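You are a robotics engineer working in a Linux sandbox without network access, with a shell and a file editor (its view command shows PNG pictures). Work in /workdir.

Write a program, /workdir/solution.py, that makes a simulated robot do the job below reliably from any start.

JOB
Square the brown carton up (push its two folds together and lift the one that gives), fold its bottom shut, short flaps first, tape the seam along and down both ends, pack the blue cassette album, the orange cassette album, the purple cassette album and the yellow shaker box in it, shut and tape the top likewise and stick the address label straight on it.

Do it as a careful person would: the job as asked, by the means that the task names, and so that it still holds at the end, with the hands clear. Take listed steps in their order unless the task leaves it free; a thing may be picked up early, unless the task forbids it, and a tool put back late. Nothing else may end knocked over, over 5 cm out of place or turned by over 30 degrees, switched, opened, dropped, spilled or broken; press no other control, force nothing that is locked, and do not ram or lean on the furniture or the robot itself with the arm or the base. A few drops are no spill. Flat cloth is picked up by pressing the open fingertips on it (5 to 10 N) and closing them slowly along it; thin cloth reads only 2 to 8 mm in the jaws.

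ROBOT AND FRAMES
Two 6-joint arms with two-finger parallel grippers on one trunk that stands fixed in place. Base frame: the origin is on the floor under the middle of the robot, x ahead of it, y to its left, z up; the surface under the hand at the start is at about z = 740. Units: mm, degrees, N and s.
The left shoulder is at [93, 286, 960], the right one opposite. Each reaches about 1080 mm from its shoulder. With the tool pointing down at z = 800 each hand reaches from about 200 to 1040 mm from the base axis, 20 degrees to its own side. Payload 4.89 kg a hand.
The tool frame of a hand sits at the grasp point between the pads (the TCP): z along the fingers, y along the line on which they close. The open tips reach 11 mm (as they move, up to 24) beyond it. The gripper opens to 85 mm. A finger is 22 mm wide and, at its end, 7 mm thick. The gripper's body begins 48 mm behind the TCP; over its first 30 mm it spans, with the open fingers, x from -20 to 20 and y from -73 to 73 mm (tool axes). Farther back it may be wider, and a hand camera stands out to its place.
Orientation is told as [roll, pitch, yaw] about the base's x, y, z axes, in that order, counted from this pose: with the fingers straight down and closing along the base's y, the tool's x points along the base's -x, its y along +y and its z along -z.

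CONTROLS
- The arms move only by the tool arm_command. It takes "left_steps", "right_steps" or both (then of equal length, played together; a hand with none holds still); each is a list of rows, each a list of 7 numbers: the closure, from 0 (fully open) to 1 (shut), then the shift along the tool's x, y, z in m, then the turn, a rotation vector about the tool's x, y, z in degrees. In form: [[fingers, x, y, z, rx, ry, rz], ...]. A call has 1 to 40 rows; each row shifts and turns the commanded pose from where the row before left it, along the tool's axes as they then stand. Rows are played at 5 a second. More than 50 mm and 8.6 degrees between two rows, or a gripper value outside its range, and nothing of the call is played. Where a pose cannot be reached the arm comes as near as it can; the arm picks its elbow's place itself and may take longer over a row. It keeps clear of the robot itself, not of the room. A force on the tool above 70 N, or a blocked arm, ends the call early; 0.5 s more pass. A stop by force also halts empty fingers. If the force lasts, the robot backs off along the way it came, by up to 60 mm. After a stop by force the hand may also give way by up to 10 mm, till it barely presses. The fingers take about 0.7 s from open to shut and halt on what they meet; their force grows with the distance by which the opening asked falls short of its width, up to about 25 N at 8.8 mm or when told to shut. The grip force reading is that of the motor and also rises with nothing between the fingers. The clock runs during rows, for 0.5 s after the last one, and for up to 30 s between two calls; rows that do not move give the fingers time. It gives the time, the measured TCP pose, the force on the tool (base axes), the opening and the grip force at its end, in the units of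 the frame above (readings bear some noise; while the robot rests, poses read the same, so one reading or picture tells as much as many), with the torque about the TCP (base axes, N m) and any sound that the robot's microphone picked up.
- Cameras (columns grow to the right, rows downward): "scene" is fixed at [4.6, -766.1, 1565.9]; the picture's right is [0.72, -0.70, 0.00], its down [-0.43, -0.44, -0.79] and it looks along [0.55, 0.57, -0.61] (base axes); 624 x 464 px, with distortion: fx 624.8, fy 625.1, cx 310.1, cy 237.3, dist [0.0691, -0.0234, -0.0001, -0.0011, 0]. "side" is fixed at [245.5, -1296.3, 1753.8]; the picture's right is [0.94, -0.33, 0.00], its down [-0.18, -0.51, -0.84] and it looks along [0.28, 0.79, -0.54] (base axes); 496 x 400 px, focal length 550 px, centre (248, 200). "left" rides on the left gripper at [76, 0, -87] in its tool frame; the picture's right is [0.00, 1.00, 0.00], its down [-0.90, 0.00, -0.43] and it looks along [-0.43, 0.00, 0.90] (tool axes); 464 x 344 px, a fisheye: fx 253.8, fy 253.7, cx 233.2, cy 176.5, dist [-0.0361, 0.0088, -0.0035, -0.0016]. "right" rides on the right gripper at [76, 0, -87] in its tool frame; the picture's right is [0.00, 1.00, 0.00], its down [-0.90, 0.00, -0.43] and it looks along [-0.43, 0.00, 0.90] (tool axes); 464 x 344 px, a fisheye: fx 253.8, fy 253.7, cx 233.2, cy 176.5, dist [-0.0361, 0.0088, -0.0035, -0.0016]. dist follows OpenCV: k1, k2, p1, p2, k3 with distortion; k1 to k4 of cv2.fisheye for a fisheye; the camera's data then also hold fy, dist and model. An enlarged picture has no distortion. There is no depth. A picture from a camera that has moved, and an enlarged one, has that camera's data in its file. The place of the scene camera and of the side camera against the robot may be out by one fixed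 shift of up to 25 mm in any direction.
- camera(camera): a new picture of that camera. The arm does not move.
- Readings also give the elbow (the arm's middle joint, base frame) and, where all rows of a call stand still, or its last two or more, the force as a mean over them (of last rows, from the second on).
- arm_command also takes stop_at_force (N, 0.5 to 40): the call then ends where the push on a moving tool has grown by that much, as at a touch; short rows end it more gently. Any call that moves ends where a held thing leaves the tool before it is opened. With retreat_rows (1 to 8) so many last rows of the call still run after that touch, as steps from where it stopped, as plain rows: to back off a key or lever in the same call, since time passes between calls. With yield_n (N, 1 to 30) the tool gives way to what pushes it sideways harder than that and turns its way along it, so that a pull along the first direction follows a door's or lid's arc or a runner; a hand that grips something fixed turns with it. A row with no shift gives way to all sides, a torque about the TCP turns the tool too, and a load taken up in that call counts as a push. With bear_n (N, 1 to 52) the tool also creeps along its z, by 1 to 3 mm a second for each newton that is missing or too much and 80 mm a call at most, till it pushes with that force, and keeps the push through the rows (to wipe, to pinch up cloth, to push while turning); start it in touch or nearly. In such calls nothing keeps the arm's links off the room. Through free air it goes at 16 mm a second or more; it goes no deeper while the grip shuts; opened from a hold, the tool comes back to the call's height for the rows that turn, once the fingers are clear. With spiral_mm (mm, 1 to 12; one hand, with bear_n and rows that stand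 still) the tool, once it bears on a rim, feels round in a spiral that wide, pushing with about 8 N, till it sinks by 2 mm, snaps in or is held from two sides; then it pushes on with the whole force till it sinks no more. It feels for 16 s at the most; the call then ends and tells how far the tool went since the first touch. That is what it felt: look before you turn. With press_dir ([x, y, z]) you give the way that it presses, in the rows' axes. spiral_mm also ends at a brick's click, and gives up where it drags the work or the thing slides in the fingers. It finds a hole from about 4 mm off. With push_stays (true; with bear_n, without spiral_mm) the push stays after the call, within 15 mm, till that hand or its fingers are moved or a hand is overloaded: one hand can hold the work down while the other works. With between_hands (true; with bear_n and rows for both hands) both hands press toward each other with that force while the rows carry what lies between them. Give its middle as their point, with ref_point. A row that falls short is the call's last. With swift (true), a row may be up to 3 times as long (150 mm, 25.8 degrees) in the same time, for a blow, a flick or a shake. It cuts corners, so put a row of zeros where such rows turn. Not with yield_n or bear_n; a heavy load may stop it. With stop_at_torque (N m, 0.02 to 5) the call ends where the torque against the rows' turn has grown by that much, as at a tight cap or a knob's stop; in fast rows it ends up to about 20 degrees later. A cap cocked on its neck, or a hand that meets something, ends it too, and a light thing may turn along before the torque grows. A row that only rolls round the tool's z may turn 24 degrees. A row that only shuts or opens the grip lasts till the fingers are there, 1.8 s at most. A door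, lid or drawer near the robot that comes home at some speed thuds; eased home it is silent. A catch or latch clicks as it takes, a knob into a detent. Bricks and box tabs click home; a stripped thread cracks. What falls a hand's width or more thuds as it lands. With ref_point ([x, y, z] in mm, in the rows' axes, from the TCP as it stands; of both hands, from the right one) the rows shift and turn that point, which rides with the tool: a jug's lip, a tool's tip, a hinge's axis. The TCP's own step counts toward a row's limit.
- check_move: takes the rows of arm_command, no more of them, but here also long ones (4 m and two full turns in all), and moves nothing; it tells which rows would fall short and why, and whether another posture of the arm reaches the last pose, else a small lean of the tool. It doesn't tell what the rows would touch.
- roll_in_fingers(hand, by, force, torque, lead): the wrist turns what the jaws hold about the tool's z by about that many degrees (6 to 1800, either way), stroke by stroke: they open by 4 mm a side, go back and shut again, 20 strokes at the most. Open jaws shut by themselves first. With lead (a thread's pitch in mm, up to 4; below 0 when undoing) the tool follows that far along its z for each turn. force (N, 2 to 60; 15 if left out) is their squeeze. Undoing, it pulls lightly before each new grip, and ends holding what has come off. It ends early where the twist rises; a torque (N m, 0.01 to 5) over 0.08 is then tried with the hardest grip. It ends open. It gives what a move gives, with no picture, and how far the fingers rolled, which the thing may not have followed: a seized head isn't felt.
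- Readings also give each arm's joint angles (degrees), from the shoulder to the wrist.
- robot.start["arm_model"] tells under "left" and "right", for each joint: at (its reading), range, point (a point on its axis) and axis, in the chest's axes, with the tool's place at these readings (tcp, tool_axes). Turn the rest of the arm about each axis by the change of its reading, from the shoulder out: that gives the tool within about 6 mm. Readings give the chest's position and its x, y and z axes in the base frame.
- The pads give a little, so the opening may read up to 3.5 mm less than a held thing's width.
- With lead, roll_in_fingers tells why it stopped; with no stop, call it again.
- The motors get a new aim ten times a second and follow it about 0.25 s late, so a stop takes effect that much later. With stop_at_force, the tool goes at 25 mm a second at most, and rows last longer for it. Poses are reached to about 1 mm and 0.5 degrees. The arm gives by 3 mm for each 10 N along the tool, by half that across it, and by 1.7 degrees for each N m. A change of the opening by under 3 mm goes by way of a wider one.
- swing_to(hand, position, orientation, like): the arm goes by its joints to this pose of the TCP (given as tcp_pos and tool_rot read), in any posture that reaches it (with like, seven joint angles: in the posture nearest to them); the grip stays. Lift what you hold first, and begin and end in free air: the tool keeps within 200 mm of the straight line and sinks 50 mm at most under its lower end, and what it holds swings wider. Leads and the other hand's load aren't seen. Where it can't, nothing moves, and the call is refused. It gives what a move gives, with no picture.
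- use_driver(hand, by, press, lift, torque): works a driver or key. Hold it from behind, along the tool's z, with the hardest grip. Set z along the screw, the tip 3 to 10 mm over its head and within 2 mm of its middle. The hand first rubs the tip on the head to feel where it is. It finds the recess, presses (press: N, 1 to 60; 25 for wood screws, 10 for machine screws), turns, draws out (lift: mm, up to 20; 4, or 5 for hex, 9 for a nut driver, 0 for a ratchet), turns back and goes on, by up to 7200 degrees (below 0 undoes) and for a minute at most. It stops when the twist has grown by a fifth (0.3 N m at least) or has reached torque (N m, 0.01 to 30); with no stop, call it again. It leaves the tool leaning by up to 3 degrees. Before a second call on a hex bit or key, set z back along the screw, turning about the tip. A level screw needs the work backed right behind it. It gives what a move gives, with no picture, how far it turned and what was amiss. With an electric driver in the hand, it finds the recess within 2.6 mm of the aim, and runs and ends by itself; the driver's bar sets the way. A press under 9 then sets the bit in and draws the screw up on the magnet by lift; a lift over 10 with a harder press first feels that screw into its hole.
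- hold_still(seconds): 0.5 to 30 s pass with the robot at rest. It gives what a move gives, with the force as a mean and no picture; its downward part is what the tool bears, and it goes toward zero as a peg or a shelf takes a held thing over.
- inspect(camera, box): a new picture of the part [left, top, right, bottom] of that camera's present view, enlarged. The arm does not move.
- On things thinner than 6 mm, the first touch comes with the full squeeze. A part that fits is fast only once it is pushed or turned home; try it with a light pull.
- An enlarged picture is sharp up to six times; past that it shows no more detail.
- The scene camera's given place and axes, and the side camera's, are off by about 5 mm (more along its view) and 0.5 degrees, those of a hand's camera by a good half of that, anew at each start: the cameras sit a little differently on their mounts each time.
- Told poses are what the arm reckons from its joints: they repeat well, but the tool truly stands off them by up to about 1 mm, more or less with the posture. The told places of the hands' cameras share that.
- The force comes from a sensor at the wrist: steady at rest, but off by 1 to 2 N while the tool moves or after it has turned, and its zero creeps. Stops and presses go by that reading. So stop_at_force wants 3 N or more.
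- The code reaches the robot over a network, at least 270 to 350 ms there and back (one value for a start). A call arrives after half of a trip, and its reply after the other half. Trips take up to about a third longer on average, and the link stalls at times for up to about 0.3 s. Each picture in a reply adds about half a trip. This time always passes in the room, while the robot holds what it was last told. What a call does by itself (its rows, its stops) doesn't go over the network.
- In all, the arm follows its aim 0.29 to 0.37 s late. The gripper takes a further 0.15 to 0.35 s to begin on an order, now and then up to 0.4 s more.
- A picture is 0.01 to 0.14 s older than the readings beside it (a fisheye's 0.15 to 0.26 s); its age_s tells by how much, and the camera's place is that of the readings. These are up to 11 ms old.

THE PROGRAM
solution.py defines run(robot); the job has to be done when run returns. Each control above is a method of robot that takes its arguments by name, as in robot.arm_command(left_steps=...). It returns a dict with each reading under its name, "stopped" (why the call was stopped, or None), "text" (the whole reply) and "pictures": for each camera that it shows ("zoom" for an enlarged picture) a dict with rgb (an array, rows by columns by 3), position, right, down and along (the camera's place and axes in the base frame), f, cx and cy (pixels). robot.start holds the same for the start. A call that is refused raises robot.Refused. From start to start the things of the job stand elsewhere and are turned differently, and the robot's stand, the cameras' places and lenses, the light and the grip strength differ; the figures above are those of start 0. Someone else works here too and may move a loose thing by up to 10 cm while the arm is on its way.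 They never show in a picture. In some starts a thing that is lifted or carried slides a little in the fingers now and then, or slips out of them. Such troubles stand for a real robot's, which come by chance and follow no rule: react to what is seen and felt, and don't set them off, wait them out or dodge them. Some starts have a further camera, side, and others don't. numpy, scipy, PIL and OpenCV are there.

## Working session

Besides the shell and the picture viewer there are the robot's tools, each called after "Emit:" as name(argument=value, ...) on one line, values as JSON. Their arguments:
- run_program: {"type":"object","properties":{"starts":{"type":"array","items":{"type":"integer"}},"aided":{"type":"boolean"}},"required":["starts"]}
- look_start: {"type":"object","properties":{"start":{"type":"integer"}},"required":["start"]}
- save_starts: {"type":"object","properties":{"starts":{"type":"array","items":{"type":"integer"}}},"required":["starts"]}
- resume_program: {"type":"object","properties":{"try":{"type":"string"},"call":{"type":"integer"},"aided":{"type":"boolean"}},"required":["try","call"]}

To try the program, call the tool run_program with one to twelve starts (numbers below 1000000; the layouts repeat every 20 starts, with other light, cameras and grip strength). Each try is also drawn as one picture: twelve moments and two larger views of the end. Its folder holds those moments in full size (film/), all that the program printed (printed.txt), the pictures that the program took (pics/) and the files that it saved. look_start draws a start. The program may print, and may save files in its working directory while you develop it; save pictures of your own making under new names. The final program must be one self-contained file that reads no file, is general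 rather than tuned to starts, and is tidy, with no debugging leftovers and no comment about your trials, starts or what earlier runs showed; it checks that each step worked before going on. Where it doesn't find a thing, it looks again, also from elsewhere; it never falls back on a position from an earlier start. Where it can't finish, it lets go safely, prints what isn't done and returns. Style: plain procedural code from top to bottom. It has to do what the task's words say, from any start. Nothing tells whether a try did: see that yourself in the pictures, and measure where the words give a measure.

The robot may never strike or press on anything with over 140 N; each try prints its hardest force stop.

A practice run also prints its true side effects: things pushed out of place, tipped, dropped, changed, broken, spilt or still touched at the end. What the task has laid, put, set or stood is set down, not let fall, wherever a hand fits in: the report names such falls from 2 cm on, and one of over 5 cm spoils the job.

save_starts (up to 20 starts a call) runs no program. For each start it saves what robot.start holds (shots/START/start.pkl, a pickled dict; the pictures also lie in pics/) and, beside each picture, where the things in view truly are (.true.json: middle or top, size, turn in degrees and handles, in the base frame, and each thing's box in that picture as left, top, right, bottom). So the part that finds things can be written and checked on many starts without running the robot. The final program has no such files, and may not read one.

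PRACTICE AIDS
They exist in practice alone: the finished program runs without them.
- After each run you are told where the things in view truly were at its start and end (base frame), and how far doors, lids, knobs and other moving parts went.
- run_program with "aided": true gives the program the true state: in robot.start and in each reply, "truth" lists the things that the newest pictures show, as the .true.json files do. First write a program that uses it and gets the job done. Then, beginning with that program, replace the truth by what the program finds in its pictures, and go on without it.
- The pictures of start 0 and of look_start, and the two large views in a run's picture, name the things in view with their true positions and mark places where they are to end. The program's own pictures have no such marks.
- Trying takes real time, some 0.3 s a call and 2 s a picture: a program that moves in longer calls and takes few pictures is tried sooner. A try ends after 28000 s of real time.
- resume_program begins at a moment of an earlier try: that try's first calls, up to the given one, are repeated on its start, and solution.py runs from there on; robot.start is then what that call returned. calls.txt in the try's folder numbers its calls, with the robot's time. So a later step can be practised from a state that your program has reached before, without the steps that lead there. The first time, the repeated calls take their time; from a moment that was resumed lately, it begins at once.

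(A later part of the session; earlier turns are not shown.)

View /workdir/runs/043_start2/film.png

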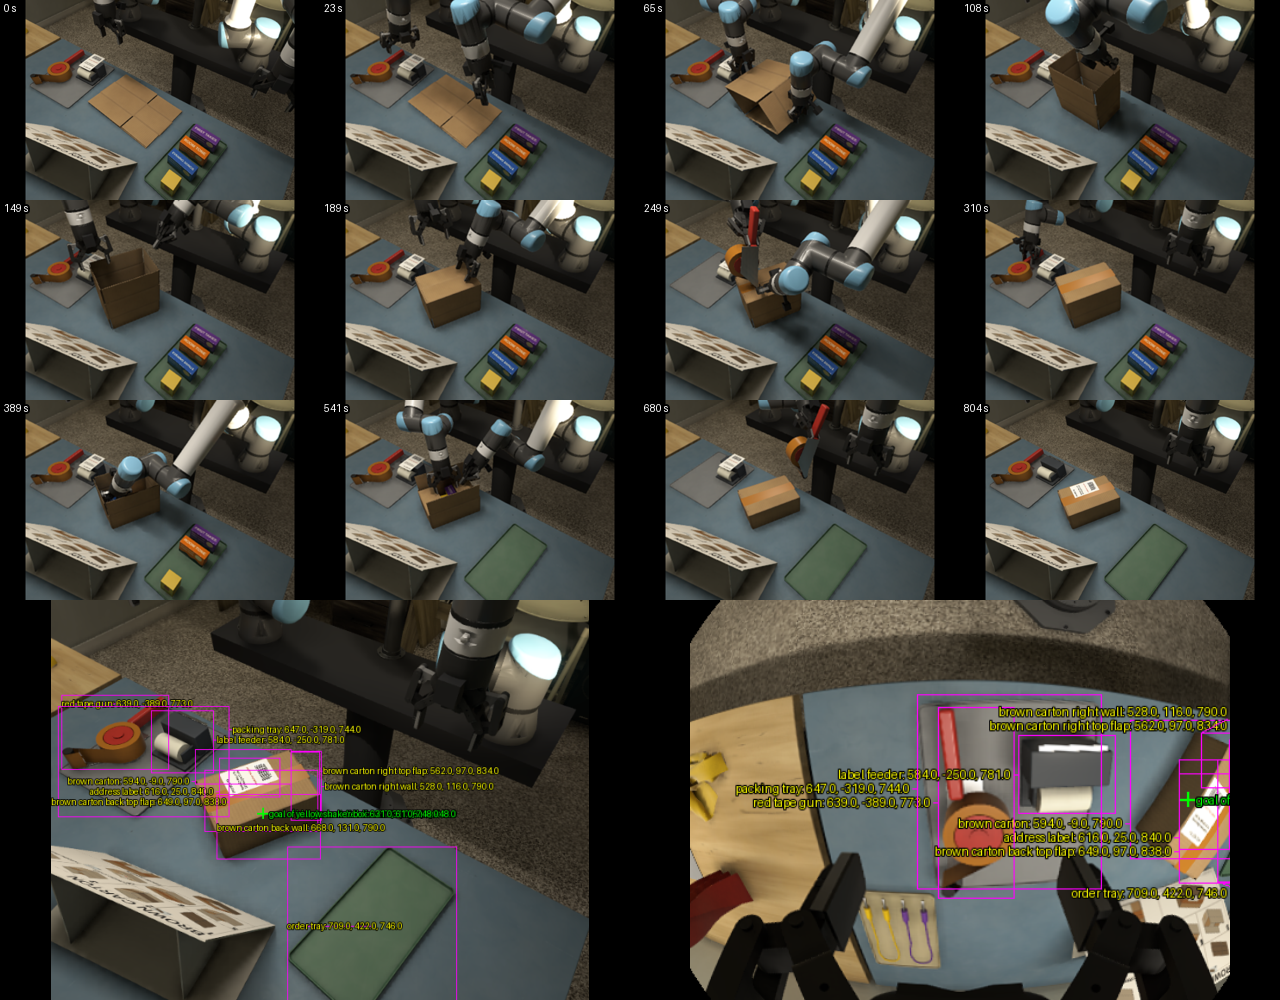

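```bash
cd /workdir; ls runs/043_start2 runs/043_start2/film; sed -n '/stand_up/,$p' runs/043_start2/log.txt | cut -c1-170 | head -190
```

```text
runs/043_start2:
bench.png
calls.txt
film
film.png
log.txt
pics
printed.txt
snap.pkl
solution.py

runs/043_start2/film:
00_0s.png
01_23s.png
02_65s.png
03_108s.png
04_149s.png
05_189s.png
06_249s.png
07_310s.png
08_389s.png
09_541s.png
10_680s.png
11_804s.png
== after call 34 line 1119 ['stand_up:681']
35 81s stand_up:681 l[435 202 851] F[-0.2  1.5 -3.1] o51.1 r[414 -30 851] F[-2.7 -1.7 -2.9] o51.1
36 82s stand_up:682 l[513 217 809] F[ 0.6  1.5 -3.1] o51.1 r[493 -15 810] F[-3.7 -1.6 -3.6] o51.1
37 84s pinch_flaps:657<stand_up:683 l[513 217 809] F[ 0.9  2.8 -3.4] o3.7 r[493 -15 809] F[-3.  -3.  -3.1] o3.7
38 87s stand_up:685 l[513 216 861] F[ 0.3  1.9 -4.7] o3.7 r[493 -17 860] F[-2.1 -2.9 -4.2] o3.7
39 92s stand_up:686 l[ 624  177 1031] F[-3.4  3.1 -3.2] o3.7 r[ 625  -57 1031] F[-3.5 -0.9 -2.3] o3.7
40 98s stand_up:687 l[ 625  177 1030] F[-3.1  4.2 -4.1] o3.7 r[ 626  -57 1031] F[-2.9 -1.7 -2.4] o3.7
41 100s stand_up:688 l[624 176 984] F[-3.9  4.  -0.3] o3.7 r[626 -57 984] F[-2.8 -1.7 -2.1] o3.7
42 102s release_flaps:664<stand_up:689 l[625 177 983] F[-4.1  2.9 -2.5] o34.0 r[626 -56 983] F[-3.  -0.5 -2.2] o34.0
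43 103s release_flaps:665<stand_up:689 l[ 625  177 1063] F[-3.6  2.4 -3.9] o34.0 r[ 626  -57 1063] F[-2.6  0.1 -2.6] o34.0
== after call 43 line 1120 ['shut:782']
44 108s bring_to:771<shut:782 r[ 520 -400 1089] F[-2.  -1.1 -2.8] o85.1
45 112s find:482<find_carton:497 l[ 684   59 1121] F[-3.1  1.7 -3.4] o85.1
47 pic left find:482<find_carton:497
   LOC open bottom ok [629.3  57.6] 90.4 s0.80 q0.87 err [ 0.3 -1.9] 0.4 bb0 bt2 bw90 fb-1 lb0 lw90 rb0 rw90
48 118s carry_by_flaps:699<bring_to:775 l[ 629  175 1039] F[-2.3  1.2 -2.8] o42.5 r[ 631  -59 1040] F[-2.5 -0.4 -2.3] o43.3
49 120s carry_by_flaps:700<bring_to:775 l[628 175 985] F[-2.6  2.2 -2.8] o42.5 r[631 -59 986] F[-2.5 -0.7 -2.3] o43.3
50 122s pinch_flaps:657<carry_by_flaps:701 l[628 175 985] F[-2.7  2.3 -3.4] o3.7 r[631 -59 986] F[-2.4 -1.3 -2.2] o3.7
51 126s carry_by_flaps:702<bring_to:775 l[ 527  116 1010] F[-4.7  3.  -7. ] o3.7 r[ 734    6 1011] F[-0.4 -0.2 -0.8] o3.7
52 128s carry_by_flaps:703<bring_to:775 l[528 114 990] F[-3.9  2.2  5.1] o3.7 r[734   5 988] F[ 1.1 -0.7  2.7] o3.7
53 130s release_flaps:664<carry_by_flaps:704 l[528 114 990] F[-4.5  3.5 -6.5] o34.0 r[734   5 986] F[-0.8 -0.1 -0.5] o34.0
54 132s release_flaps:665<carry_by_flaps:704 l[ 527  116 1065] F[-4.5  4.  -6.8] o34.0 r[ 734    5 1066] F[-0.3  0.1 -0.7] o34.0
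55 137s bring_to:771<shut:782 r[ 521 -400 1089] F[-2.3 -0.6 -2. ] o85.1
56 141s find:482<find_carton:497 l[ 655  108 1121] F[-5.1  3.4 -6.6] o85.1
58 pic left find:482<find_carton:497
   LOC open bottom ok [630.8  59.7] 152.7 s0.84 q0.76 err [-0.2  0.2] -0.3 bb0 bt1 bw91 fb-1 lb0 lw89 rb1 rw89
59 149s fold_flaps:742<shut:783 l[ 475  111 1031] F[-1.5  0.5 -2.5] o0.0 r[ 706   -6 1023] F[-0.8 -0.4 -0.2] o85.1
60 154s fold_flaps:743<shut:783 l[540  76 938] F[-2.7  3.1  2.3] o0.0 r[619  39 928] F[ 1.4 -2.   3.7] o85.5
61 159s fold_flaps:749<shut:783 l[681 158 993] F[ 1.  -1.8  0.8] o85.1
62 162s fold_flaps:752<shut:783 l[646  87 931] F[ 1.5 -3.9  7.6] o85.1
63 166s fold_flaps:755<shut:783 r[617 -57 994] F[-0.6 -0.4 -0.5] o85.1
64 169s fold_flaps:756<shut:783 r[654  15 932] F[1.3 3.1 6.5] o85.5
65 174s fold_flaps:760<shut:783 l[562  95 992] F[-1.2  0.5 -3. ] o85.1
66 176s fold_flaps:761<shut:783 l[563  94 984] F[-0.7  0.7 -2.6] o85.1
67 178s fold_flaps:763<shut:783 l[563  94 930] F[ 0.4 -0.1  7. ] o86.6
68 179s press:234<fold_flaps:764 l[563  94 930] F[ 0.  -1.   8.5] o86.6
69 180s press:234<fold_flaps:764 l[563  94 930] F[-0.4 -1.4 11.5] o86.6
70 182s fold_flaps:765<shut:783 r[ 630  -33 1037] F[-0.2 -0.1 -1. ] o85.1
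71 189s find:482<find_carton:497 r[ 607   11 1085] F[-5.7 -1.3 -5.5] o85.1
73 pic right find:482<find_carton:497
   LOC shut bottom ok [623.   63.9] 152.5 s0.67 q0.79 err [-1.5  1.4] -0.5 bb88 bt2 bw90 fb90 ft2 lb90 lt0 lw90 rb90
== after call 73 line 1121 ['tape:926']
74 196s find:482<grasp_gun:837 r[ 553 -461  987] F[-5.6 -1.3 -4.4] o85.1
76 pic right find:482<grasp_gun:837
   LOC tape gun ok [ 551.9 -406.8] 2.8 s0.59 q0.98  
77 204s grasp_gun:839<tape:926 r[ 601 -404  825] F[-6.9 -1.1 -5.3] o55.1
78 207s grasp_gun:840<tape:926 r[ 601 -404  775] F[-0.2 -0.3 -0.5] o55.1
79 209s grasp_gun:841<tape:926 r[ 601 -404  775] F[-1.   0.   0.7] o21.8
80 pic right see_grasp:801<g:1175
   GRASP [48.4  0.   3.3] tau 29.4 true u 50.1 w 2.2 tau 30.0
81 212s tape:927 r[ 601 -404  835] F[ 0.   0.  -5.2] o21.8
82 215s tape:928 r[ 601 -404 1056] F[ 0.2 -0.2 -4.8] o21.8
83 223s tape:929 r[ 781  -18 1166] F[ 6.8 -0.1  0.1] o21.8
84 pic right see_grasp:801<g:1175
   GRASP [48.4  0.   2.7] tau 30.4 true u 49.6 w 2.6 tau 30.0
85 225s tape_seam:902<tape:932 r[ 780  -21 1058] F[6.1 0.1 0.5] o21.8
86 227s stroke:882<tape_seam:903 r[ 768  -15 1059] F[6.2 0.  0.1] o21.8
87 229s stroke:886<tape_seam:903 r[ 748   -5 1062] F[13.8 -3.4  0.4] o22.9 heard: rip
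88 231s stroke:886<tape_seam:903 r[ 750   -5 1100] F[11.4 -2.9 -0.7] o22.9 heard: rip
89 234s tape_seam:904<tape:932 r[ 726    7 1125] F[6.7 0.2 0.4] o21.8
90 236s stroke:882<tape_seam:905 r[ 704   18 1126] F[ 6.5 -0.4  0. ] o21.8
91 237s stroke:886<tape_seam:905 r[ 703   20 1117] F[ 6.3 -0.6  2.6] o21.8
92 238s stroke:886<tape_seam:905 r[ 703   19 1117] F[6.1 0.4 6.8] o21.8 heard: rip
93 240s stroke:886<tape_seam:905 r[ 686   27 1117] F[ 7.2 -1.   6.8] o21.8 heard: rip
94 242s stroke:886<tape_seam:905 r[ 652   45 1117] F[ 7.6 -0.2  8.3] o21.8 heard: rip
95 243s tape_seam:909<tape:932 l[554  99 936] F[-1.4  1.1 -3. ] o85.1 stopped in row 3 (left hand): the held thing left the tool; the commanded pose is now the measured o
96 248s tape_seam:909<tape:932 l[653 119 956] F[ 0.3 -1.   0.6] o85.1
97 249s hold_down:725<tape_seam:910 l[653 119 943] F[ 0.8 -1.6  0. ] o85.1
98 251s hold_down:727<tape_seam:910 l[653 120 931] F[ 0.4 -2.7 12.7] o85.5
99 252s press:234<hold_down:728 l[653 120 931] F[-1.2 -0.9 18.5] o85.5
100 253s tape_seam:912<tape:932 r[ 653   44 1125] F[6.5 0.2 0.2] o21.8
101 257s stroke:882<tape_seam:913 r[ 588   77 1107] F[ 7.6 -0.4  1. ] o21.8
102 258s stroke:886<tape_seam:913 r[ 582   81 1094] F[ 7.5 -0.8  2.8] o21.8
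103 259s stroke:886<tape_seam:913 r[ 582   81 1093] F[ 6.6 -0.1  9. ] o21.8
104 262s stroke:886<tape_seam:913 r[ 544  100 1092] F[ 8.3 -1.6  7.5] o21.8 heard: rip
105 265s stroke:886<tape_seam:913 r[ 482  133 1092] F[ 8.4 -0.9  7.9] o21.8 heard: rip, rip
106 267s stroke:886<tape_seam:913 r[ 438  156 1092] F[ 8.2 -1.2  9.2] o21.8 heard: rip
107 270s tape_seam:914<tape:932 r[ 388  183 1066] F[ 8.4 -1.2  1.5] o21.8
108 272s stroke:882<tape_seam:915 r[ 387  183 1048] F[ 8.2 -0.6  1.4] o21.8
109 274s stroke:886<tape_seam:915 r[ 401  176 1058] F[1.4 2.2 1.3] o22.6 heard: rip
110 275s stroke:886<tape_seam:915 r[ 400  176 1039] F[3.  1.9 1.5] o22.6 heard: rip
111 277s stroke:886<tape_seam:915 r[ 402  175 1011] F[1.3 2.6 2. ] o22.6 heard: rip
112 279s tape_seam:918<tape:932 r[ 418  167 1021] F[ 7.5 -1.   0.9] o22.6
113 280s tape_seam:918<tape:932 r[ 429  162 1027] F[ 6.4 -0.3  0.9] o22.6
114 281s tape_seam:918<tape:932 r[ 438  156 1034] F[4.7 1.  2.6] o22.6
115 282s tape_seam:918<tape:932 r[ 447  152 1040] F[0.1 2.9 5.3] o22.6
116 284s tape_seam:918<tape:932 r[ 457  146 1046] F[-3.4  4.1  9.7] o22.6
117 285s tape_seam:918<tape:932 r[ 468  141 1051] F[-5.4  4.7 12.8] o22.9
118 288s tape_seam:921<tape:932 r[ 432  160 1152] F[ 6.8 -0.4  0.4] o22.6 heard: snap
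119 294s tape:933 l[ 520  400 1089] F[-2.5  2.5 -3. ] o85.1
120 pic right see_grasp:801<g:1175
   GRASP [45.1  0.   9.7] tau 26.6 true u 48.4 w 1.5 tau 29.4
121 303s put_gun_back:854<tape:934 r[ 595 -405  999] F[-0.2 -0.9 -4.1] o21.8
122 306s put_gun_back:854<tape:934 r[ 595 -405  846] F[ 0.   0.  -4.5] o21.8
123 308s put_gun_back:855<tape:934 r[ 597 -405  788] F[ 0.6 -0.8 -0.8] o21.8
124 310s put_gun_back:857<tape:934 r[ 597 -404  787] F[-0.2 -0.1  0.1] o54.8
125 312s put_gun_back:858<tape:934 r[ 595 -404  985] F[-0.2 -0.6 -0.3] o54.8
== after call 125 line 1122 ['find_carton:497']
126 316s find:482<find_carton:497 l[ 648  111 1082] F[-5.1  4.  -6.7] o85.1
128 pic left find:482<find_carton:497
   LOC shut bottom ok [626.6  63.7] 153.2 s0.92 q0.95 err [0.6 0.2] 0.2 bb90 bw90 fb90 lb90 lw90 rb90 rw90
== after call 128 line 1123 ['turn_over:965']
129 327s turn_over:965 l[681 173 880] F[ 0.7 -1.5  0.6] o85.1 r[571 -44 882] F[5.6 0.3 5.6] o85.1
130 328s turn_over:965 l[681 172 856] F[ 1.  -1.3  0.4] o85.1 r[571 -44 858] F[5.8 0.3 4.7] o85.1
131 330s turn_over:966 l[676 160 856] F[ 1.3 -0.9  0. ] o85.1 r[578 -32 858] F[5.9 0.1 5.5] o85.1
132 331s turn_over:969 l[670 150 857] F[4.4 6.7 0.2] o85.5 r[583 -21 858] F[ 2.  -7.2  5.3] o85.1
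133 333s turn_over:974 l[670 150 886] F[ 5.5  6.4 -0.6] o85.5 r[583 -21 888] F[ 1.4 -7.2  3.8] o85.1
134 341s turn_over:975 l[676 146 858] F[-3.6 10.4 -7. ] o85.1 r[586 -24 860] F[-2.7 -6.6  0.5] o85.1
135 344s turn_over:976 l[687 168 827] F[-6.   3.8 -7. ] o85.1 r[574 -47 829] F[ 0.3 -0.8  0.6] o85.1
136 346s turn_over:977 l[ 704  199 1028] F[-5.3  3.5 -6.8] o85.1 r[ 554  -78 1029] F[0.1 0.  0.5] o85.1
== after call 136 line 1124 ['pack:1045']
137 352s bring_to:771<pack:1045 r[ 517 -399 1092] F[4.3 0.1 2.8] o85.1
138 356s find:482<find_carton:497 l[ 655  108 1084] F[-5.2  3.5 -6.2] o85.1
140 pic left find:482<find_carton:497
   LOC open top ok [629.1  60.8] 152.3 s0.83 q0.88 err [ 0.1 -0.2] 0.3 bb90 bt1 bw90 ft0 lb90 lt0 lw90 rt-0 rw90
141 362s find:482<pick_item:1005 l[803 419 964] F[-3.9  2.2 -3.4] o85.1
143 pic left find:482<pick_item:1005
   LOC blue album ok [749.  418.7] 82.6 s0.33 q1.00 err [1.  0.7] 0.6 
144 369s pick_item:1008<pack:1046 l[747 408 857] F[-6.6  4.4 -7.1] o58.1
145 372s pick_item:1009<pack:1046 l[747 408 813] F[ 0.3 -0.4 -0.4] o58.1
146 374s pick_item:1010<pack:1046 l[747 408 813] F[0.3 0.2 0.8] o37.4
147 377s pick_item:1014<pack:1046 l[ 747  408 1028] F[ 0.3 -0.1 -1.6] o37.4
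148 382s place_item:1033<pack:1047 l[659  20 902] F[ 1.5 -1.3 -0.5] o37.4
149 386s place_item:1034<pack:1047 l[676  12 829] F[ 0.7  0.5 -1.5] o37.4
150 388s place_item:1035<pack:1047 l[679  10 819] F[ 0.5 -0.5  0.4] o37.4 stopped in row 6 (left hand): the force on the tool changed by as much as was asked; the command
151 390s place_item:1038<pack:1047 l[679  10 819] F[ 0.  -0.2  0.4] o44.8
152 392s place_item:1039<pack:1047 l[637  34 999] F[ 0.5  0.1 -0.5] o44.8
153 395s bring_to:771<pack:1045 r[ 517 -399 1092] F[ 4.5 -0.1  3.9] o85.1
154 399s find:482<find_carton:497 l[ 654  108 1085] F[ 0.2  0.7 -0.9] o84.7
156 pic left find:482<find_carton:497
   LOC open top ok [630.6  60.7] 152.0 s0.85 q0.99 err [ 0.6 -0.3] 0.0 bb90 bt0 bw90 ft0 lt-1 lw90 rb90 rt-0 rw90
157 405s find:482<pick_item:1005 l[730 425 964] F[ 1.9 -1.   2.8] o84.7
159 pic left find:482<pick_item:1005
   LOC orange album ok [675.2 425.4] 84.4 s0.42 q1.00 err [0.2 0.4] 0.4 
160 412s pick_item:1008<pack:1046 l[674 415 857] F[-0.6  0.7 -1.2] o58.8
161 415s pick_item:1009<pack:1046 l[674 415 813] F[-0.1 -0.8  0.6] o58.8
162 417s pick_item:1010<pack:1046 l[674 415 813] F[-0.3 -0.6  0.7] o37.4
163 420s pick_item:1014<pack:1046 l[ 674  414 1028] F[-0.4 -0.4 -1.7] o37.4
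164 425s place_item:1033<pack:1047 l[581  63 902] F[ 0.1 -0.9 -0.6] o37.4
165 429s place_item:1034<pack:1047 l[563  72 830] F[-0.3 -0.5 -1.3] o37.4
166 431s place_item:1035<pack:1047 l[561  74 819] F[0.7 0.3 0.8] o37.4 stopped in row 7 (left hand): the force on the tool changed by as much as was asked; the commanded 
167 432s place_item:1038<pack:1047 l[561  74 819] F[ 0.6  0.6 -0.1] o44.8
168 435s place_item:1039<pack:1047 l[603  51 999] F[0.2 0.9 0.1] o44.8
169 438s bring_to:771<pack:1045 r[ 517 -399 1092] F[ 4.5 -0.2  3.4] o85.1
170 442s find:482<find_carton:497 l[ 655  107 1084] F[ 0.8  0.6 -0.9] o84.7
172 pic left find:482<find_carton:497
   LOC open top ok [630.6  61.2] 152.0 s0.87 q0.99 err [0.6 0.2] 0.0 bb90 bt-1 bw90 ft0 lt-1 lw90 rb90 rt-1 rw90
173 448s find:482<pick_item:1005 l[656 432 964] F[ 3.6 -1.   2.5] o84.7
175 pic left find:482<pick_item:1005
   LOC purple album ok [602.  432.8] 86.4 s0.37 q1.00 err [1.  0.8] 0.4 
176 455s pick_item:1008<pack:1046 l[601 422 857] F[-0.9  0.1 -1. ] o58.8
177 458s pick_item:1009<pack:1046 l[601 422 812] F[0.  0.2 0. ] o58.8
178 459s pick_item:1010<pack:1046 l[601 422 812] F[-0.2  0.2  0.1] o37.4
179 462s pick_item:1014<pack:1046 l[ 601  422 1027] F[ 0.8  0.4 -2.7] o37.4
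180 467s place_item:1033<pack:1047 l[596  55 903] F[ 0.6  0.6 -1.1] o37.4
181 471s place_item:1034<pack:1047 l[596  55 827] F[-0.4 -0.7 -1.4] o37.4
182 473s place_item:1035<pack:1047 l[596  55 815] F[ 0.  -0.4  0.1] o37.4 stopped in row 7 (left hand): the force on the tool changed by as much as was asked; the command
183 475s place_item:1038<pack:1047 l[596  55 815] F[-0.1  0.1  0.3] o44.8
184 477s place_item:1039<pack:1047 l[ 596   56 1002] F[ 0.7 -0.5  0. ] o44.8
185 481s bring_to:771<pack:1045 r[ 517 -399 1092] F[ 4.  -0.3  3.6] o85.1
186 484s find:482<find_carton:497 l[ 655  109 1085] F[ 0.8  0.3 -0.6] o84.7
188 pic left find:482<find_carton:497
   LOC open top ok [630.7  61.4] 151.9 s0.88 q0.97 err [0.7 0.4] -0.1 bb90 bt-1 bw90 ft0 lt-1 lw90 rb90 rt-1 rw90
189 490s find:482<pick_item:1005 l[868 421 965] F[ 2.8 -1.2  3.4] o84.7
191 pic left find:482<pick_item:1005
   LOC yellow shaker ok [828.  420.9] -1.4 s0.85 q1.00 err [1.  0.9] 0.6 
192 497s pick_item:1008<pack:1046 l[828 421 852] F[ 6.1 -3.7  6.9] o72.9
193 500s pick_item:1009<pack:1046 l[828 421 807] F[0.4 0.1 0.4] o72.9
194 502s pick_item:1010<pack:1046 l[828 421 808] F[0.2 0.6 0.9] o50.7
195 505s pick_item:1014<pack:1046 l[ 828  420 1022] F[ 0.6  0.1 -1.2] o50.7
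196 510s place_item:1033<pack:1047 l[660  46 897] F[-1.8  1.9 -2.9] o50.7
197 514s place_item:1034<pack:1047 l[660  46 823] F[ 0.4 -1.  -1.1] o50.7
198 516s place_item:1035<pack:1047 l[660  46 811] F[0.2 0.2 0.9] o50.7 stopped in row 7 (left hand): the force on the tool changed by as much as was asked; the commanded 
199 518s place_item:1038<pack:1047 l[660  46 811] F[ 0.5 -0.3 -0.6] o58.8
200 520s place_item:1039<pack:1047 l[661  44 997] F[ 0.8  0.1 -0.6] o58.8
== after call 200 line 1125 ['shut:782']
201 524s bring_to:771<shut:782 r[ 517 -399 1092] F[ 4.3 -0.4  3.2] o85.1
202 529s find:482<find_carton:497 l[ 657  108 1085] F[-3.5  2.3 -4.1] o85.1
204 pic left find:482<find_carton:497
   LOC open top ok [630.8  61.3] 152.0 s0.88 q0.96 err [0.8 0.3] -0.0 bb90 bt-1 bw90 ft0 lb90 lt-1 lw90 rt-1 rw90
205 536s fold_flaps:742<shut:783 l[474 114 953] F[ 1.1 -1.1 -0.8] o0.0 r[703  -6 946] F[6.1 0.  5. ] o85.1
206 541s fold_flaps:743<shut:783 l[541  79 861] F[ 2.  -1.1  2.4] o0.0 r[617  40 849] F[9.1 0.1 9.4] o85.1
207 547s fold_flaps:749<shut:783 l[682 158 916] F[ 3.1 -2.8  3.5] o85.1
208 550s fold_flaps:752<shut:783 l[645  88 854] F[ 0.2 -6.3 11.9] o85.1
209 553s fold_flaps:755<shut:783 r[613 -55 917] F[ 6.5 -0.1  5.3] o85.1
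210 557s fold_flaps:756<shut:783 r[652  15 854] F[ 7.5  3.5 12.7] o85.5
211 562s fold_flaps:760<shut:783 l[562  97 915] F[ 1.4 -0.2 -0.4] o85.1
212 564s fold_flaps:761<shut:783 l[562  97 908] F[ 0.5 -0.5 -0.5] o85.1
213 566s fold_flaps:763<shut:783 l[563  96 853] F[ 0.3 -1.1 11.7] o87.0
214 567s fold_flaps:765<shut:783 r[627 -31 959] F[6.5 0.  5.1] o85.1
```

```bash
cd /workdir && sed -n '/^214 /,$p' runs/043_start2/log.txt | cut -c1-130 | grep -v "^2[0-9][0-9] pic"; ls runs/043_start2/pics | grep png | tr '\n' ' '
```

```text
214 567s fold_flaps:765<shut:783 r[627 -31 959] F[6.5 0.  5.1] o85.1
215 575s find:482<find_carton:497 r[ 604   14 1008] F[ 0.5 -1.3  0.1] o85.1
   LOC shut top ok [627.2  62.8] 151.8 s0.70 q0.80 err [-2.3  1.8] -0.2 bb90 bt88 bw90 fb90 ft90 lt90 rb90 rt90 rw90
== after call 217 line 1126 ['tape:926']
218 582s find:482<grasp_gun:837 r[ 554 -461  988] F[ 0.9 -0.6  1.3] o85.1
   LOC tape gun ok [ 551.2 -412.3] 4.9 s0.64 q0.99  
221 590s grasp_gun:839<tape:926 r[ 601 -408  825] F[-0.4 -1.2  0.2] o55.1
222 592s grasp_gun:840<tape:926 r[ 601 -407  775] F[-0.6  0.8  0.5] o55.1
223 594s grasp_gun:841<tape:926 r[ 601 -407  776] F[-1.7 -0.3  1.2] o21.8
   GRASP [48.7  0.   3.7] tau 29.4 true u 50.8 w 2.5 tau 30.0
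225 597s tape:927 r[ 601 -408  835] F[-0.2  0.5 -3.8] o21.8
226 599s tape:928 r[ 600 -408 1056] F[-0.2 -0.1 -4.5] o21.8
227 607s tape:929 r[ 785  -21 1090] F[5.8 0.9 0.5] o21.8
   GRASP [47.6  0.   5.4] tau 29.3 true u 48.8 w 2.4 tau 30.4
229 610s tape_seam:902<tape:932 r[783 -27 984] F[6.1 0.3 0.6] o21.8
230 611s stroke:882<tape_seam:903 r[772 -20 983] F[5.9 0.9 0.5] o21.8
231 613s stroke:886<tape_seam:903 r[751 -10 987] F[13.2 -2.5  0.3] o22.9 heard: rip
232 615s stroke:886<tape_seam:903 r[ 753  -10 1024] F[10.9 -2.2  0.5] o22.9 heard: rip
233 618s tape_seam:904<tape:932 r[ 730    2 1050] F[6.5 0.6 1. ] o21.8
234 620s stroke:882<tape_seam:905 r[ 707   13 1050] F[6.1 0.5 0.5] o21.8
235 621s stroke:886<tape_seam:905 r[ 707   14 1042] F[6.7 0.5 1.7] o21.8
236 622s stroke:886<tape_seam:905 r[ 706   15 1040] F[6.7 0.5 6.3] o21.8 heard: rip
237 624s stroke:886<tape_seam:905 r[ 689   23 1040] F[7.4 0.  8.5] o21.8 heard: rip
238 626s stroke:886<tape_seam:905 r[ 656   41 1040] F[7.8 0.2 8.2] o21.8 heard: rip
239 627s tape_seam:909<tape:932 l[556 100 856] F[ 0.9 -0.8 -1.2] o85.1 stopped in row 3 (left hand): the held thing left the tool;
240 632s tape_seam:909<tape:932 l[656 118 882] F[ 2.9 -2.1  2. ] o85.1
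241 633s hold_down:725<tape_seam:910 l[656 118 868] F[ 3.1 -3.4  2.8] o85.1
242 635s hold_down:727<tape_seam:910 l[657 118 855] F[ 0.9 -3.  12.2] o85.5
243 636s press:234<hold_down:728 l[657 118 855] F[-0.5 -3.4 18.3] o85.5
244 637s press:234<hold_down:728 l[657 118 855] F[-1.5 -3.8 21.4] o85.5
245 639s tape_seam:912<tape:932 r[ 657   41 1048] F[6.6 0.2 0.3] o21.8
246 642s stroke:882<tape_seam:913 r[ 592   75 1030] F[8.1 0.3 0.7] o21.8
247 643s stroke:886<tape_seam:913 r[ 586   79 1018] F[7.4 0.4 3.3] o21.8
248 644s stroke:886<tape_seam:913 r[ 585   79 1017] F[7.4 0.6 7.6] o21.8
249 647s stroke:886<tape_seam:913 r[ 550   98 1016] F[8.7 0.  8.2] o21.8 heard: rip
250 650s stroke:886<tape_seam:913 r[ 488  131 1015] F[ 8.6 -0.1  8.6] o21.8 heard: rip, rip
251 652s stroke:886<tape_seam:913 r[ 443  155 1015] F[7.4 0.  8.8] o21.8 heard: rip
252 656s tape_seam:914<tape:932 r[392 184 988] F[8.7 0.6 0.7] o21.8
253 657s stroke:882<tape_seam:915 r[392 184 970] F[ 7.9 -0.3  1. ] o21.8
254 659s stroke:886<tape_seam:915 r[407 176 979] F[2.8 3.3 1.2] o22.6 heard: rip
255 660s stroke:886<tape_seam:915 r[407 175 961] F[2.1 3.3 1.9] o22.6 heard: rip
256 662s stroke:886<tape_seam:915 r[408 175 933] F[2.7 2.8 1.5] o22.6 heard: rip, snap, rip
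257 664s tape_seam:918<tape:932 r[424 167 943] F[7.6 0.3 0.4] o22.6
258 665s tape_seam:918<tape:932 r[434 161 949] F[7.8 0.7 0.9] o22.6
259 666s tape_seam:918<tape:932 r[444 156 956] F[5.  1.6 1.5] o22.6
260 668s tape_seam:918<tape:932 r[452 151 962] F[-0.1  5.4  7.2] o22.6
261 669s tape_seam:918<tape:932 r[462 146 968] F[-3.7  4.7  9.6] o22.6
262 670s tape_seam:918<tape:932 r[473 139 974] F[-5.   5.4 14.3] o22.9
263 673s tape_seam:921<tape:932 r[ 438  159 1075] F[7.3 0.5 0.4] o22.6 heard: snap
264 680s tape:933 l[ 520  400 1089] F[-0.6  0.2 -1.3] o85.1
   GRASP [45.8  0.  10. ] tau 26.1 true u 49.0 w 2.1 tau 29.4
266 689s put_gun_back:854<tape:934 r[ 595 -408  999] F[ 0.   0.4 -4.5] o21.8
267 692s put_gun_back:854<tape:934 r[ 596 -408  846] F[ 0.1  0.5 -4.1] o21.8
268 694s put_gun_back:855<tape:934 r[ 596 -409  787] F[-0.2  0.3 -4. ] o21.8
269 696s put_gun_back:857<tape:934 r[ 596 -409  787] F[-0.2  0.8 -0.1] o54.8
270 698s put_gun_back:858<tape:934 r[ 594 -408  986] F[ 0.   0.5 -0.1] o54.8
== after call 270 line 1127 ['pick_label:1065']
271 705s find:482<pick_label:1065 r[ 609 -251  939] F[5.  1.1 3.7] o85.1
   LOC label ok [ 557.3 -251.2] 2.9 s0.44 q1.00 err [-0.7 -0.2] -0.1 
274 713s pick_label:1073 r[ 494 -292  867] F[1.2 2.1 2.8] o36.3
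275 716s pick_label:1074 r[ 519 -290  828] F[-0.3  0.1 -0.7] o36.3
276 722s pick_label:1076 r[ 519 -290  846] F[ 0.5 -0.2 -0.8] o0.4
277 725s pick_label:1077 r[ 492 -292  876] F[ 0.1 -0.4 -0.8] o0.4
278 728s pick_label:1078 r[ 493 -292  966] F[ 0.2  0.  -0.7] o0.4
== after call 278 line 1128 ['find_carton:497']
279 732s find:482<find_carton:497 l[ 652  110 1008] F[-3.4  2.4 -4.1] o85.1
   LOC shut top ok [631.2  61.4] 152.1 s0.90 q0.92 err [0.7 0.4] 0.1 bb90 bt90 bw90 ft90 lt90 lw90 rt90 rw90
== after call 281 line 1129 []
282 739s  l[ 519  399 1091] F[ 0.   0.4 -1.6] o85.1
== after call 282 line 1130 ['stick_label:1096']
283 744s stick_label:1096 r[587   0 954] F[-0.4 -0.5 -1.5] o0.4
284 749s stick_label:1098 r[562  13 876] F[-0.1 -0.2 -0.9] o0.4
285 756s stick_label:1099 l[662  13 887] F[-4.4  4.1 -6.5] o0.0
286 757s hold_down:725<stick_label:1100 l[662  13 879] F[-4.1  4.6 -6.4] o0.0
287 758s hold_down:727<stick_label:1100 l[662  12 866] F[-5.7  3.7 -2.9] o0.0
288 759s press:234<hold_down:728 l[662  12 866] F[-6.3  4.5 -1.2] o0.0
289 760s press:234<hold_down:728 l[662  12 866] F[-6.2  4.5 -0.9] o0.0
290 762s press:234<hold_down:728 l[662  12 865] F[-5.4  4.3 -1.1] o0.0
291 763s press:234<hold_down:728 l[662  13 866] F[-6.2  4.3  1.2] o0.0
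292 765s stick_label:1101 r[568  10 882] F[-0.6 -0.3 -1.2] o15.9
293 768s stick_label:1102 r[547  21 901] F[-0.4 -0.7 -1.4] o15.9
294 770s stick_label:1103 r[488 -43 974] F[-0.2 -0.7 -1. ] o15.9
295 772s stick_label:1105 l[662  13 879] F[-5.1  3.8 -6.5] o0.0
296 774s hold_down:725<stick_label:1106 l[629  31 879] F[-4.8  4.3 -6.1] o0.0
297 775s hold_down:727<stick_label:1106 l[629  31 866] F[-4.4  4.7 -3.7] o0.0
298 776s press:234<hold_down:728 l[629  31 866] F[-5.3  4.7 -1.3] o0.0
299 778s press:234<hold_down:728 l[629  31 865] F[-5.5  4.7 -0.6] o0.0
300 779s press:234<hold_down:728 l[629  31 865] F[-5.5  4.7 -0.8] o0.0
301 780s press:234<hold_down:728 l[629  30 865] F[-6.1  4.8  1.5] o0.0
302 781s stick_label:1105 l[628  30 879] F[-4.6  3.7 -7.1] o0.0
303 783s hold_down:725<stick_label:1106 l[595  48 878] F[-4.3  3.9 -6.8] o0.0
304 785s hold_down:727<stick_label:1106 l[595  48 866] F[-4.8  4.3 -3. ] o0.0
305 786s press:234<hold_down:728 l[595  48 866] F[-5.4  4.5 -1.4] o0.0
306 787s press:234<hold_down:728 l[595  48 866] F[-5.6  4.  -0.9] o0.0
307 793s stick_label:1107 l[594  48 967] F[-5.3  3.9 -6.3] o0.0 r[ 521 -400 1091] F[ 3.8 -1.2  1.2] o85.1
== after call 307 line 1131 ['find_carton:497']
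308 798s find:482<find_carton:497 l[ 657  108 1007] F[-4.2  1.8 -4.7] o85.1
310 pic left find:482<find_carton:497
   LOC shut top ok [631.4  61.5] 152.2 s0.79 q0.78 err [0.4 0.5] 0.2 bb90 bt90 bw90 ft90 lb90 lt90 lw90 rt90 rw90
== after call 310 line 1132 []
311 804s  l[ 520  400 1089] F[-1.   0.3 -1.3] o85.1
000_left.png 000_right.png 000_scene.png 000_side.png 003_left.png 004_right.png 008_left.png 009_right.png 013_left.png 014_right.png 018_left.png 019_right.png 023_left.png 024_right.png 028_left.png 029_right.png 042_left.png 043_right.png 061_left.png 075_left.png 095_right.png 098_right.png 103_right.png 108_right.png 149_right.png 158_left.png 172_left.png 175_left.png 190_left.png 193_left.png 208_left.png 211_left.png 226_left.png 229_left.png 243_left.png 258_right.png 261_right.png 265_right.png 270_right.png 309_right.png 317_right.png 326_left.png 357_left.png 
```

```bash
cd /workdir && for s in 3 13; do echo "=== $s"; grep -E "LOC|GRASP|heard|stopped|ROOMY|WORK" runs/043_start$s/log.txt | cut -c1-170; tail -12 runs/043_start$s/log.txt | cut -c1-170; done
```

```text
=== 3
   LOC blue album ok [729.7 382.5] -6.8 s0.38 q0.94 err [-0.3 -0.5] 0.2 
   LOC orange album ok [735.8 456.6] -4.8 s0.49 q0.97 err [-0.2 -0.4] 0.2 
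   LOC purple album ok [741.7 529.9] -2.9 s0.27 q0.81 err [-0.3 -1.1] 0.1 
   LOC yellow shaker ok [733.2 303.9] -0.5 s0.72 q0.97 err [ 0.2 -1.1] 0.5 
   LOC flat carton ok [674.9  47.7] -92.3 s0.81 q0.84 err [-0.4 -0.4] -0.3 
   LOC label ok [ 615.3 -229.2] 1.1 s0.38 q0.95 err [-0.7 -0.2] 0.1 
   LOC tape gun ok [ 605.3 -385.9] 1.3 s0.46 q0.82 err [ 0.3 -1.9] 0.3 
   LOC flat carton ok [674.4  47.4] -92.7 s0.73 q0.67 err [-0.9 -0.6] -0.7 
   ROOMY_PLACE (array([590.4,  65.4, 748. ]), array([-0., -1.,  0.]))
   LOC flat carton ok [595.1  65.2] -90.9 s0.67 q0.70 err [ 0.5 -0.9] 0.1 
   ROOMY_PLACE (array([589.1,  65.2, 748. ]), array([-0., -1.,  0.]))
   LOC flat carton ok [591.1  64.9] -90.6 s0.67 q0.72 err [-1.9 -1.1] -0.6 
   ROOMY_PLACE (array([591.1,  64.9, 748. ]), array([-0., -1.,  0.]))
   LOC flat carton NONE [651.   36.2] -90.6 s0.34 q0.41 err [59.3  1.2] 0.4 
   LOC opened carton ok [591.1  41.5] -90.7 s0.60 q0.82 err [-0.9 -0.5] 0.3 bb0 bt0 bw117 ft0 lb0 lt0 lw63 rb-0 rt-0 rw63
   WORK_PLACE (array([630.,  50., 740.]), array([-0.9,  0.5,  0. ]))
   LOC open bottom ok [628.1  48.3] 91.2 s0.86 q0.83 err [-0.9 -0.7] 0.2 bb0 bt0 bw91 fb-1 lb1 lw89 rb-1 rt-0 rw89
   LOC open bottom ok [629.4  48.3] 152.8 s0.85 q0.84 err [-1.1 -0.7] -0.2 bb0 bt0 bw91 fb-1 lb-0 lt0 lw89 rb0 rw89
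   LOC shut bottom ok [623.4  49.4] 152.7 s0.68 q0.80 err [-2.6  1.4] -0.3 bb87 bt1 bw91 fb90 ft3 lb90 lt0 lw89 rb90
   LOC tape gun ok [ 604.7 -384.2] 1.0 s0.60 q0.99  
   GRASP [50.3  0.   0.1] tau 31.1 true u 49.7 w 2.4 tau 30.2
   GRASP [51.   0.   1.4] tau 31.2 true u 50.4 w 2.6 tau 31.0
109 279s stroke:886<tape_seam:903 r[ 749  -18 1059] F[1.1 0.7 0.1] o22.8 heard: rip
110 281s stroke:886<tape_seam:903 r[ 750  -19 1097] F[-0.6  1.2 -0.6] o22.8 heard: rip
113 288s stroke:886<tape_seam:905 r[ 704    5 1116] F[-6.5  4.2  5.9] o22.0 heard: rip
114 289s stroke:886<tape_seam:905 r[ 688   13 1116] F[-5.4  3.6  9.5] o22.0 heard: rip
115 291s stroke:886<tape_seam:905 r[ 654   30 1116] F[-5.3  3.9  7.5] o22.0 heard: rip
116 293s tape_seam:909<tape:932 l[555  86 934] F[-4.6 -1.7  5.4] o84.8 stopped in row 3 (left hand): the held thing left the tool; the commanded pose is now the measured 
125 311s stroke:886<tape_seam:913 r[ 547   85 1091] F[-5.6  4.4  7.2] o22.0 heard: rip
126 315s stroke:886<tape_seam:913 r[ 485  118 1091] F[-5.9  4.4  7.1] o22.0 heard: rip, rip
127 317s stroke:886<tape_seam:913 r[ 441  141 1090] F[-5.7  4.3  8.6] o22.0 heard: rip
130 324s stroke:886<tape_seam:915 r[ 404  160 1052] F[-14.2   9.7   0.1] o22.8 heard: rip
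131 325s stroke:886<tape_seam:915 r[ 403  161 1033] F[-12.7   8.1   1.1] o22.8 heard: rip
132 327s stroke:886<tape_seam:915 r[ 404  161 1005] F[-13.1   8.8   1. ] o22.8 heard: rip
139 339s tape_seam:921<tape:932 r[ 434  145 1147] F[-6.8  3.9  0. ] o22.4 heard: snap
   GRASP [47.9  0.   5.9] tau 29.3 true u 49.5 w 2.4 tau 30.1
   LOC shut bottom ok [629.4  48.3] 153.7 s0.88 q0.88 err [-0.1 -0.7] -0.3 bb90 bw91 fb90 lb90 lw89 rb90 rw89
   LOC open top ok [631.9  47.9] 152.8 s0.85 q0.82 err [-0.6 -0.6] 0.8 bb90 bt1 bw91 ft0 lt0 lw89 rb90 rt-0 rw89
   LOC blue album ok [730.  382.8] -6.7 s0.35 q1.00 err [ 0.  -0.2] 0.3 
171 443s place_item:1035<pack:1047 l[679  -1 830] F[ 0.3  0.1 -0.6] o37.2 stopped in row 3 (left hand): the force on the tool changed by as much as was asked; the command
161 pic left find:482<find_carton:497
   LOC open top ok [631.9  47.9] 152.8 s0.85 q0.82 err [-0.6 -0.6] 0.8 bb90 bt1 bw91 ft0 lt0 lw89 rb90 rt-0 rw89
162 415s find:482<pick_item:1005 l[784 382 964] F[-3.8 -1.  10.2] o84.8
164 pic left find:482<pick_item:1005
   LOC blue album ok [730.  382.8] -6.7 s0.35 q1.00 err [ 0.  -0.2] 0.3 
165 424s pick_item:1008<pack:1046 l[740 382 858] F[-12.7  -3.   23.3] o58.0
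166 427s pick_item:1009<pack:1046 l[740 381 813] F[ 0.   0.  -0.1] o58.0
167 429s pick_item:1010<pack:1046 l[740 382 813] F[ 0.1 -0.1 -0.2] o37.2
168 432s pick_item:1014<pack:1046 l[ 740  382 1028] F[ 0.  -0.2 -2.4] o37.2
169 438s place_item:1033<pack:1047 l[662   9 903] F[ 3.4  1.6 -8.2] o37.2
170 442s place_item:1034<pack:1047 l[679  -1 830] F[-0.3 -0.1 -1.5] o37.2
171 443s place_item:1035<pack:1047 l[679  -1 830] F[ 0.3  0.1 -0.6] o37.2 stopped in row 3 (left hand): the force on the tool changed by as much as was asked; the command
=== 13
   LOC blue album ok [473.7 419. ] 83.0 s0.57 q0.96 err [-0.3 -0. ] 0.0 
   LOC orange album ok [548.  412.7] 85.1 s0.53 q0.99 err [-0.   0.7] 0.1 
   LOC purple album ok [622.3 406.2] 87.2 s0.53 q0.99 err [0.3 0.2] 0.2 
   LOC yellow shaker ok [394.8 415.5] -0.9 s0.68 q0.96 err [-1.2  0.5] 0.1 
   LOC flat carton ok [515.9  82.2] -89.7 s0.87 q0.87 err [ 0.9 -0.8] 0.3 
   LOC label ok [ 430.1 -219.5] -3.0 s0.43 q0.96 err [-1.9 -0.5] -0.0 
   LOC tape gun NONE [ 409.3 -374.8] -3.5 s0.53 q0.75 err [ 1.3 -1.8] -0.5 
   LOC flat carton ok [514.   81.8] -90.2 s0.75 q0.63 err [-1.  -1.2] -0.2 
   ROOMY_PLACE (array([514. ,  81.8, 748. ]), array([-0., -1.,  0.]))
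   LOC flat carton NONE [460.9  55.5] -90.1 s0.39 q0.40 err [-54.1   2.5] -0.1 
   LOC opened carton ok [514.3  57.6] -90.1 s0.67 q0.70 err [-0.7 -1.4] -0.1 bb0 bt0 bw118 lt0 lw62 rb-0 rt-0 rw62
   WORK_PLACE (array([550.,  70., 740.]), array([-0.9,  0.5,  0. ]))
   LOC open bottom ok [546.3  69.2] 90.4 s0.88 q0.79 err [-1.2 -0.8] -0.6 bb0 bt2 bw92 fb-2 lb-0 lw88 rb-0 rw88
   LOC open bottom ok [550.8  69.8] 152.3 s0.86 q0.95 err [-0.2 -0.2] -0.7 bb0 bt1 bw91 fb-1 lb-0 lw89 rb-0 rw89
   LOC shut bottom ok [544.   71.4] 151.8 s0.69 q0.83 err [-0.5 -0.1] -0.2 bb88 bt1 bw91 fb90 ft2 lb90 lt0 lw89 rb90
   LOC tape gun ok [ 409.4 -373.5] -3.2 s0.82 q0.85  
   LOC tape gun ok [ 409.8 -373. ] -3.2 s0.74 q0.83  
   GRASP [48.7  0.   4.1] tau 28.4 true u 51.2 w 2.3 tau 30.2
   GRASP [50.2  0.  -1.8] tau 34.1 true u 49.9 w 2.0 tau 33.5
89 244s stroke:886<tape_seam:903 r[ 668    6 1061] F[  7.4 -16.3  -4.3] o22.8 heard: rip
90 246s stroke:886<tape_seam:903 r[ 668    6 1098] F[  4.7 -17.1  -5.6] o23.2 heard: rip
94 254s stroke:886<tape_seam:905 r[ 624   29 1117] F[  0.5 -14.5   1. ] o22.0 heard: rip
96 257s stroke:886<tape_seam:905 r[ 608   37 1117] F[  1.7 -15.7   3.4] o22.0 heard: rip
97 259s stroke:886<tape_seam:905 r[ 574   56 1117] F[  1.8 -15.8   3.6] o22.0 heard: rip
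98 261s tape_seam:909<tape:932 l[475 109 934] F[-2.8  1.3 -5. ] o85.2 stopped in row 3 (left hand): the held thing left the tool; the commanded pose is now the measured o
107 280s stroke:886<tape_seam:913 r[ 468  112 1092] F[  1.1 -17.4   2.6] o22.0 heard: rip
108 283s stroke:886<tape_seam:913 r[ 406  144 1092] F[  2.  -17.1   2.4] o22.0 heard: rip, rip
109 286s stroke:886<tape_seam:913 r[ 362  167 1092] F[  1.7 -17.2   3.6] o22.0 heard: rip
112 293s stroke:886<tape_seam:915 r[ 324  189 1058] F[ -5.2 -14.3  -4.4] o22.8 heard: rip
113 294s stroke:886<tape_seam:915 r[ 324  188 1038] F[ -4.9 -14.2  -3.1] o22.8 heard: rip
114 296s stroke:886<tape_seam:915 r[ 325  188 1011] F[ -4.5 -14.8  -3.9] o23.2 heard: rip
121 308s tape_seam:921<tape:932 r[ 356  172 1151] F[  0.4 -15.3  -4.7] o22.4 heard: snap
   GRASP [46.2  0.   2.3] tau 31.5 true u 47.5 w 1.1 tau 32.8
   LOC shut bottom ok [546.4  72. ] 152.3 s0.86 q0.88 err [ 0.4 -1. ] -0.7 bb90 bw91 fb90 lb90 lw89 rb90 rw89
   LOC open top ok [550.   67.9] 152.1 s0.83 q0.96 err [-0.  -1.1] 0.1 bb90 bt1 bw91 ft0 lt0 lw89 rt-0 rw89
   LOC blue album ok [474.2 418.8] 83.0 s0.39 q1.00 err [ 0.2 -0.2] -0.0 
150 402s pick_item:1014<pack:1046 l[473 409 992] F[-0.1  1.1 -2.1] o0.0 stopped in row 9 (left hand): the held thing left the tool; the commanded pose is now the measured
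== after call 139 line 1124 ['pack:1045']
140 376s bring_to:771<pack:1045 r[ 517 -400 1092] F[ -0.2 -10.6  -0.9] o85.2
141 380s find:482<find_carton:497 l[ 576  118 1084] F[-9.   2.7 -8.1] o85.2
143 pic left find:482<find_carton:497
   LOC open top ok [550.   67.9] 152.1 s0.83 q0.96 err [-0.  -1.1] 0.1 bb90 bt1 bw91 ft0 lt0 lw89 rt-0 rw89
144 387s find:482<pick_item:1005 l[526 419 965] F[-4.9  1.1 -4.6] o85.2
146 pic left find:482<pick_item:1005
   LOC blue album ok [474.2 418.8] 83.0 s0.39 q1.00 err [ 0.2 -0.2] -0.0 
147 394s pick_item:1008<pack:1046 l[473 409 857] F[-9.2  2.5 -8.8] o58.4
148 397s pick_item:1009<pack:1046 l[473 409 812] F[ 0.1  1.  -0.4] o58.4
149 399s pick_item:1010<pack:1046 l[473 409 812] F[-0.4  1.5 -0.6] o37.2
150 402s pick_item:1014<pack:1046 l[473 409 992] F[-0.1  1.1 -2.1] o0.0 stopped in row 9 (left hand): the held thing left the tool; the commanded pose is now the measured
```

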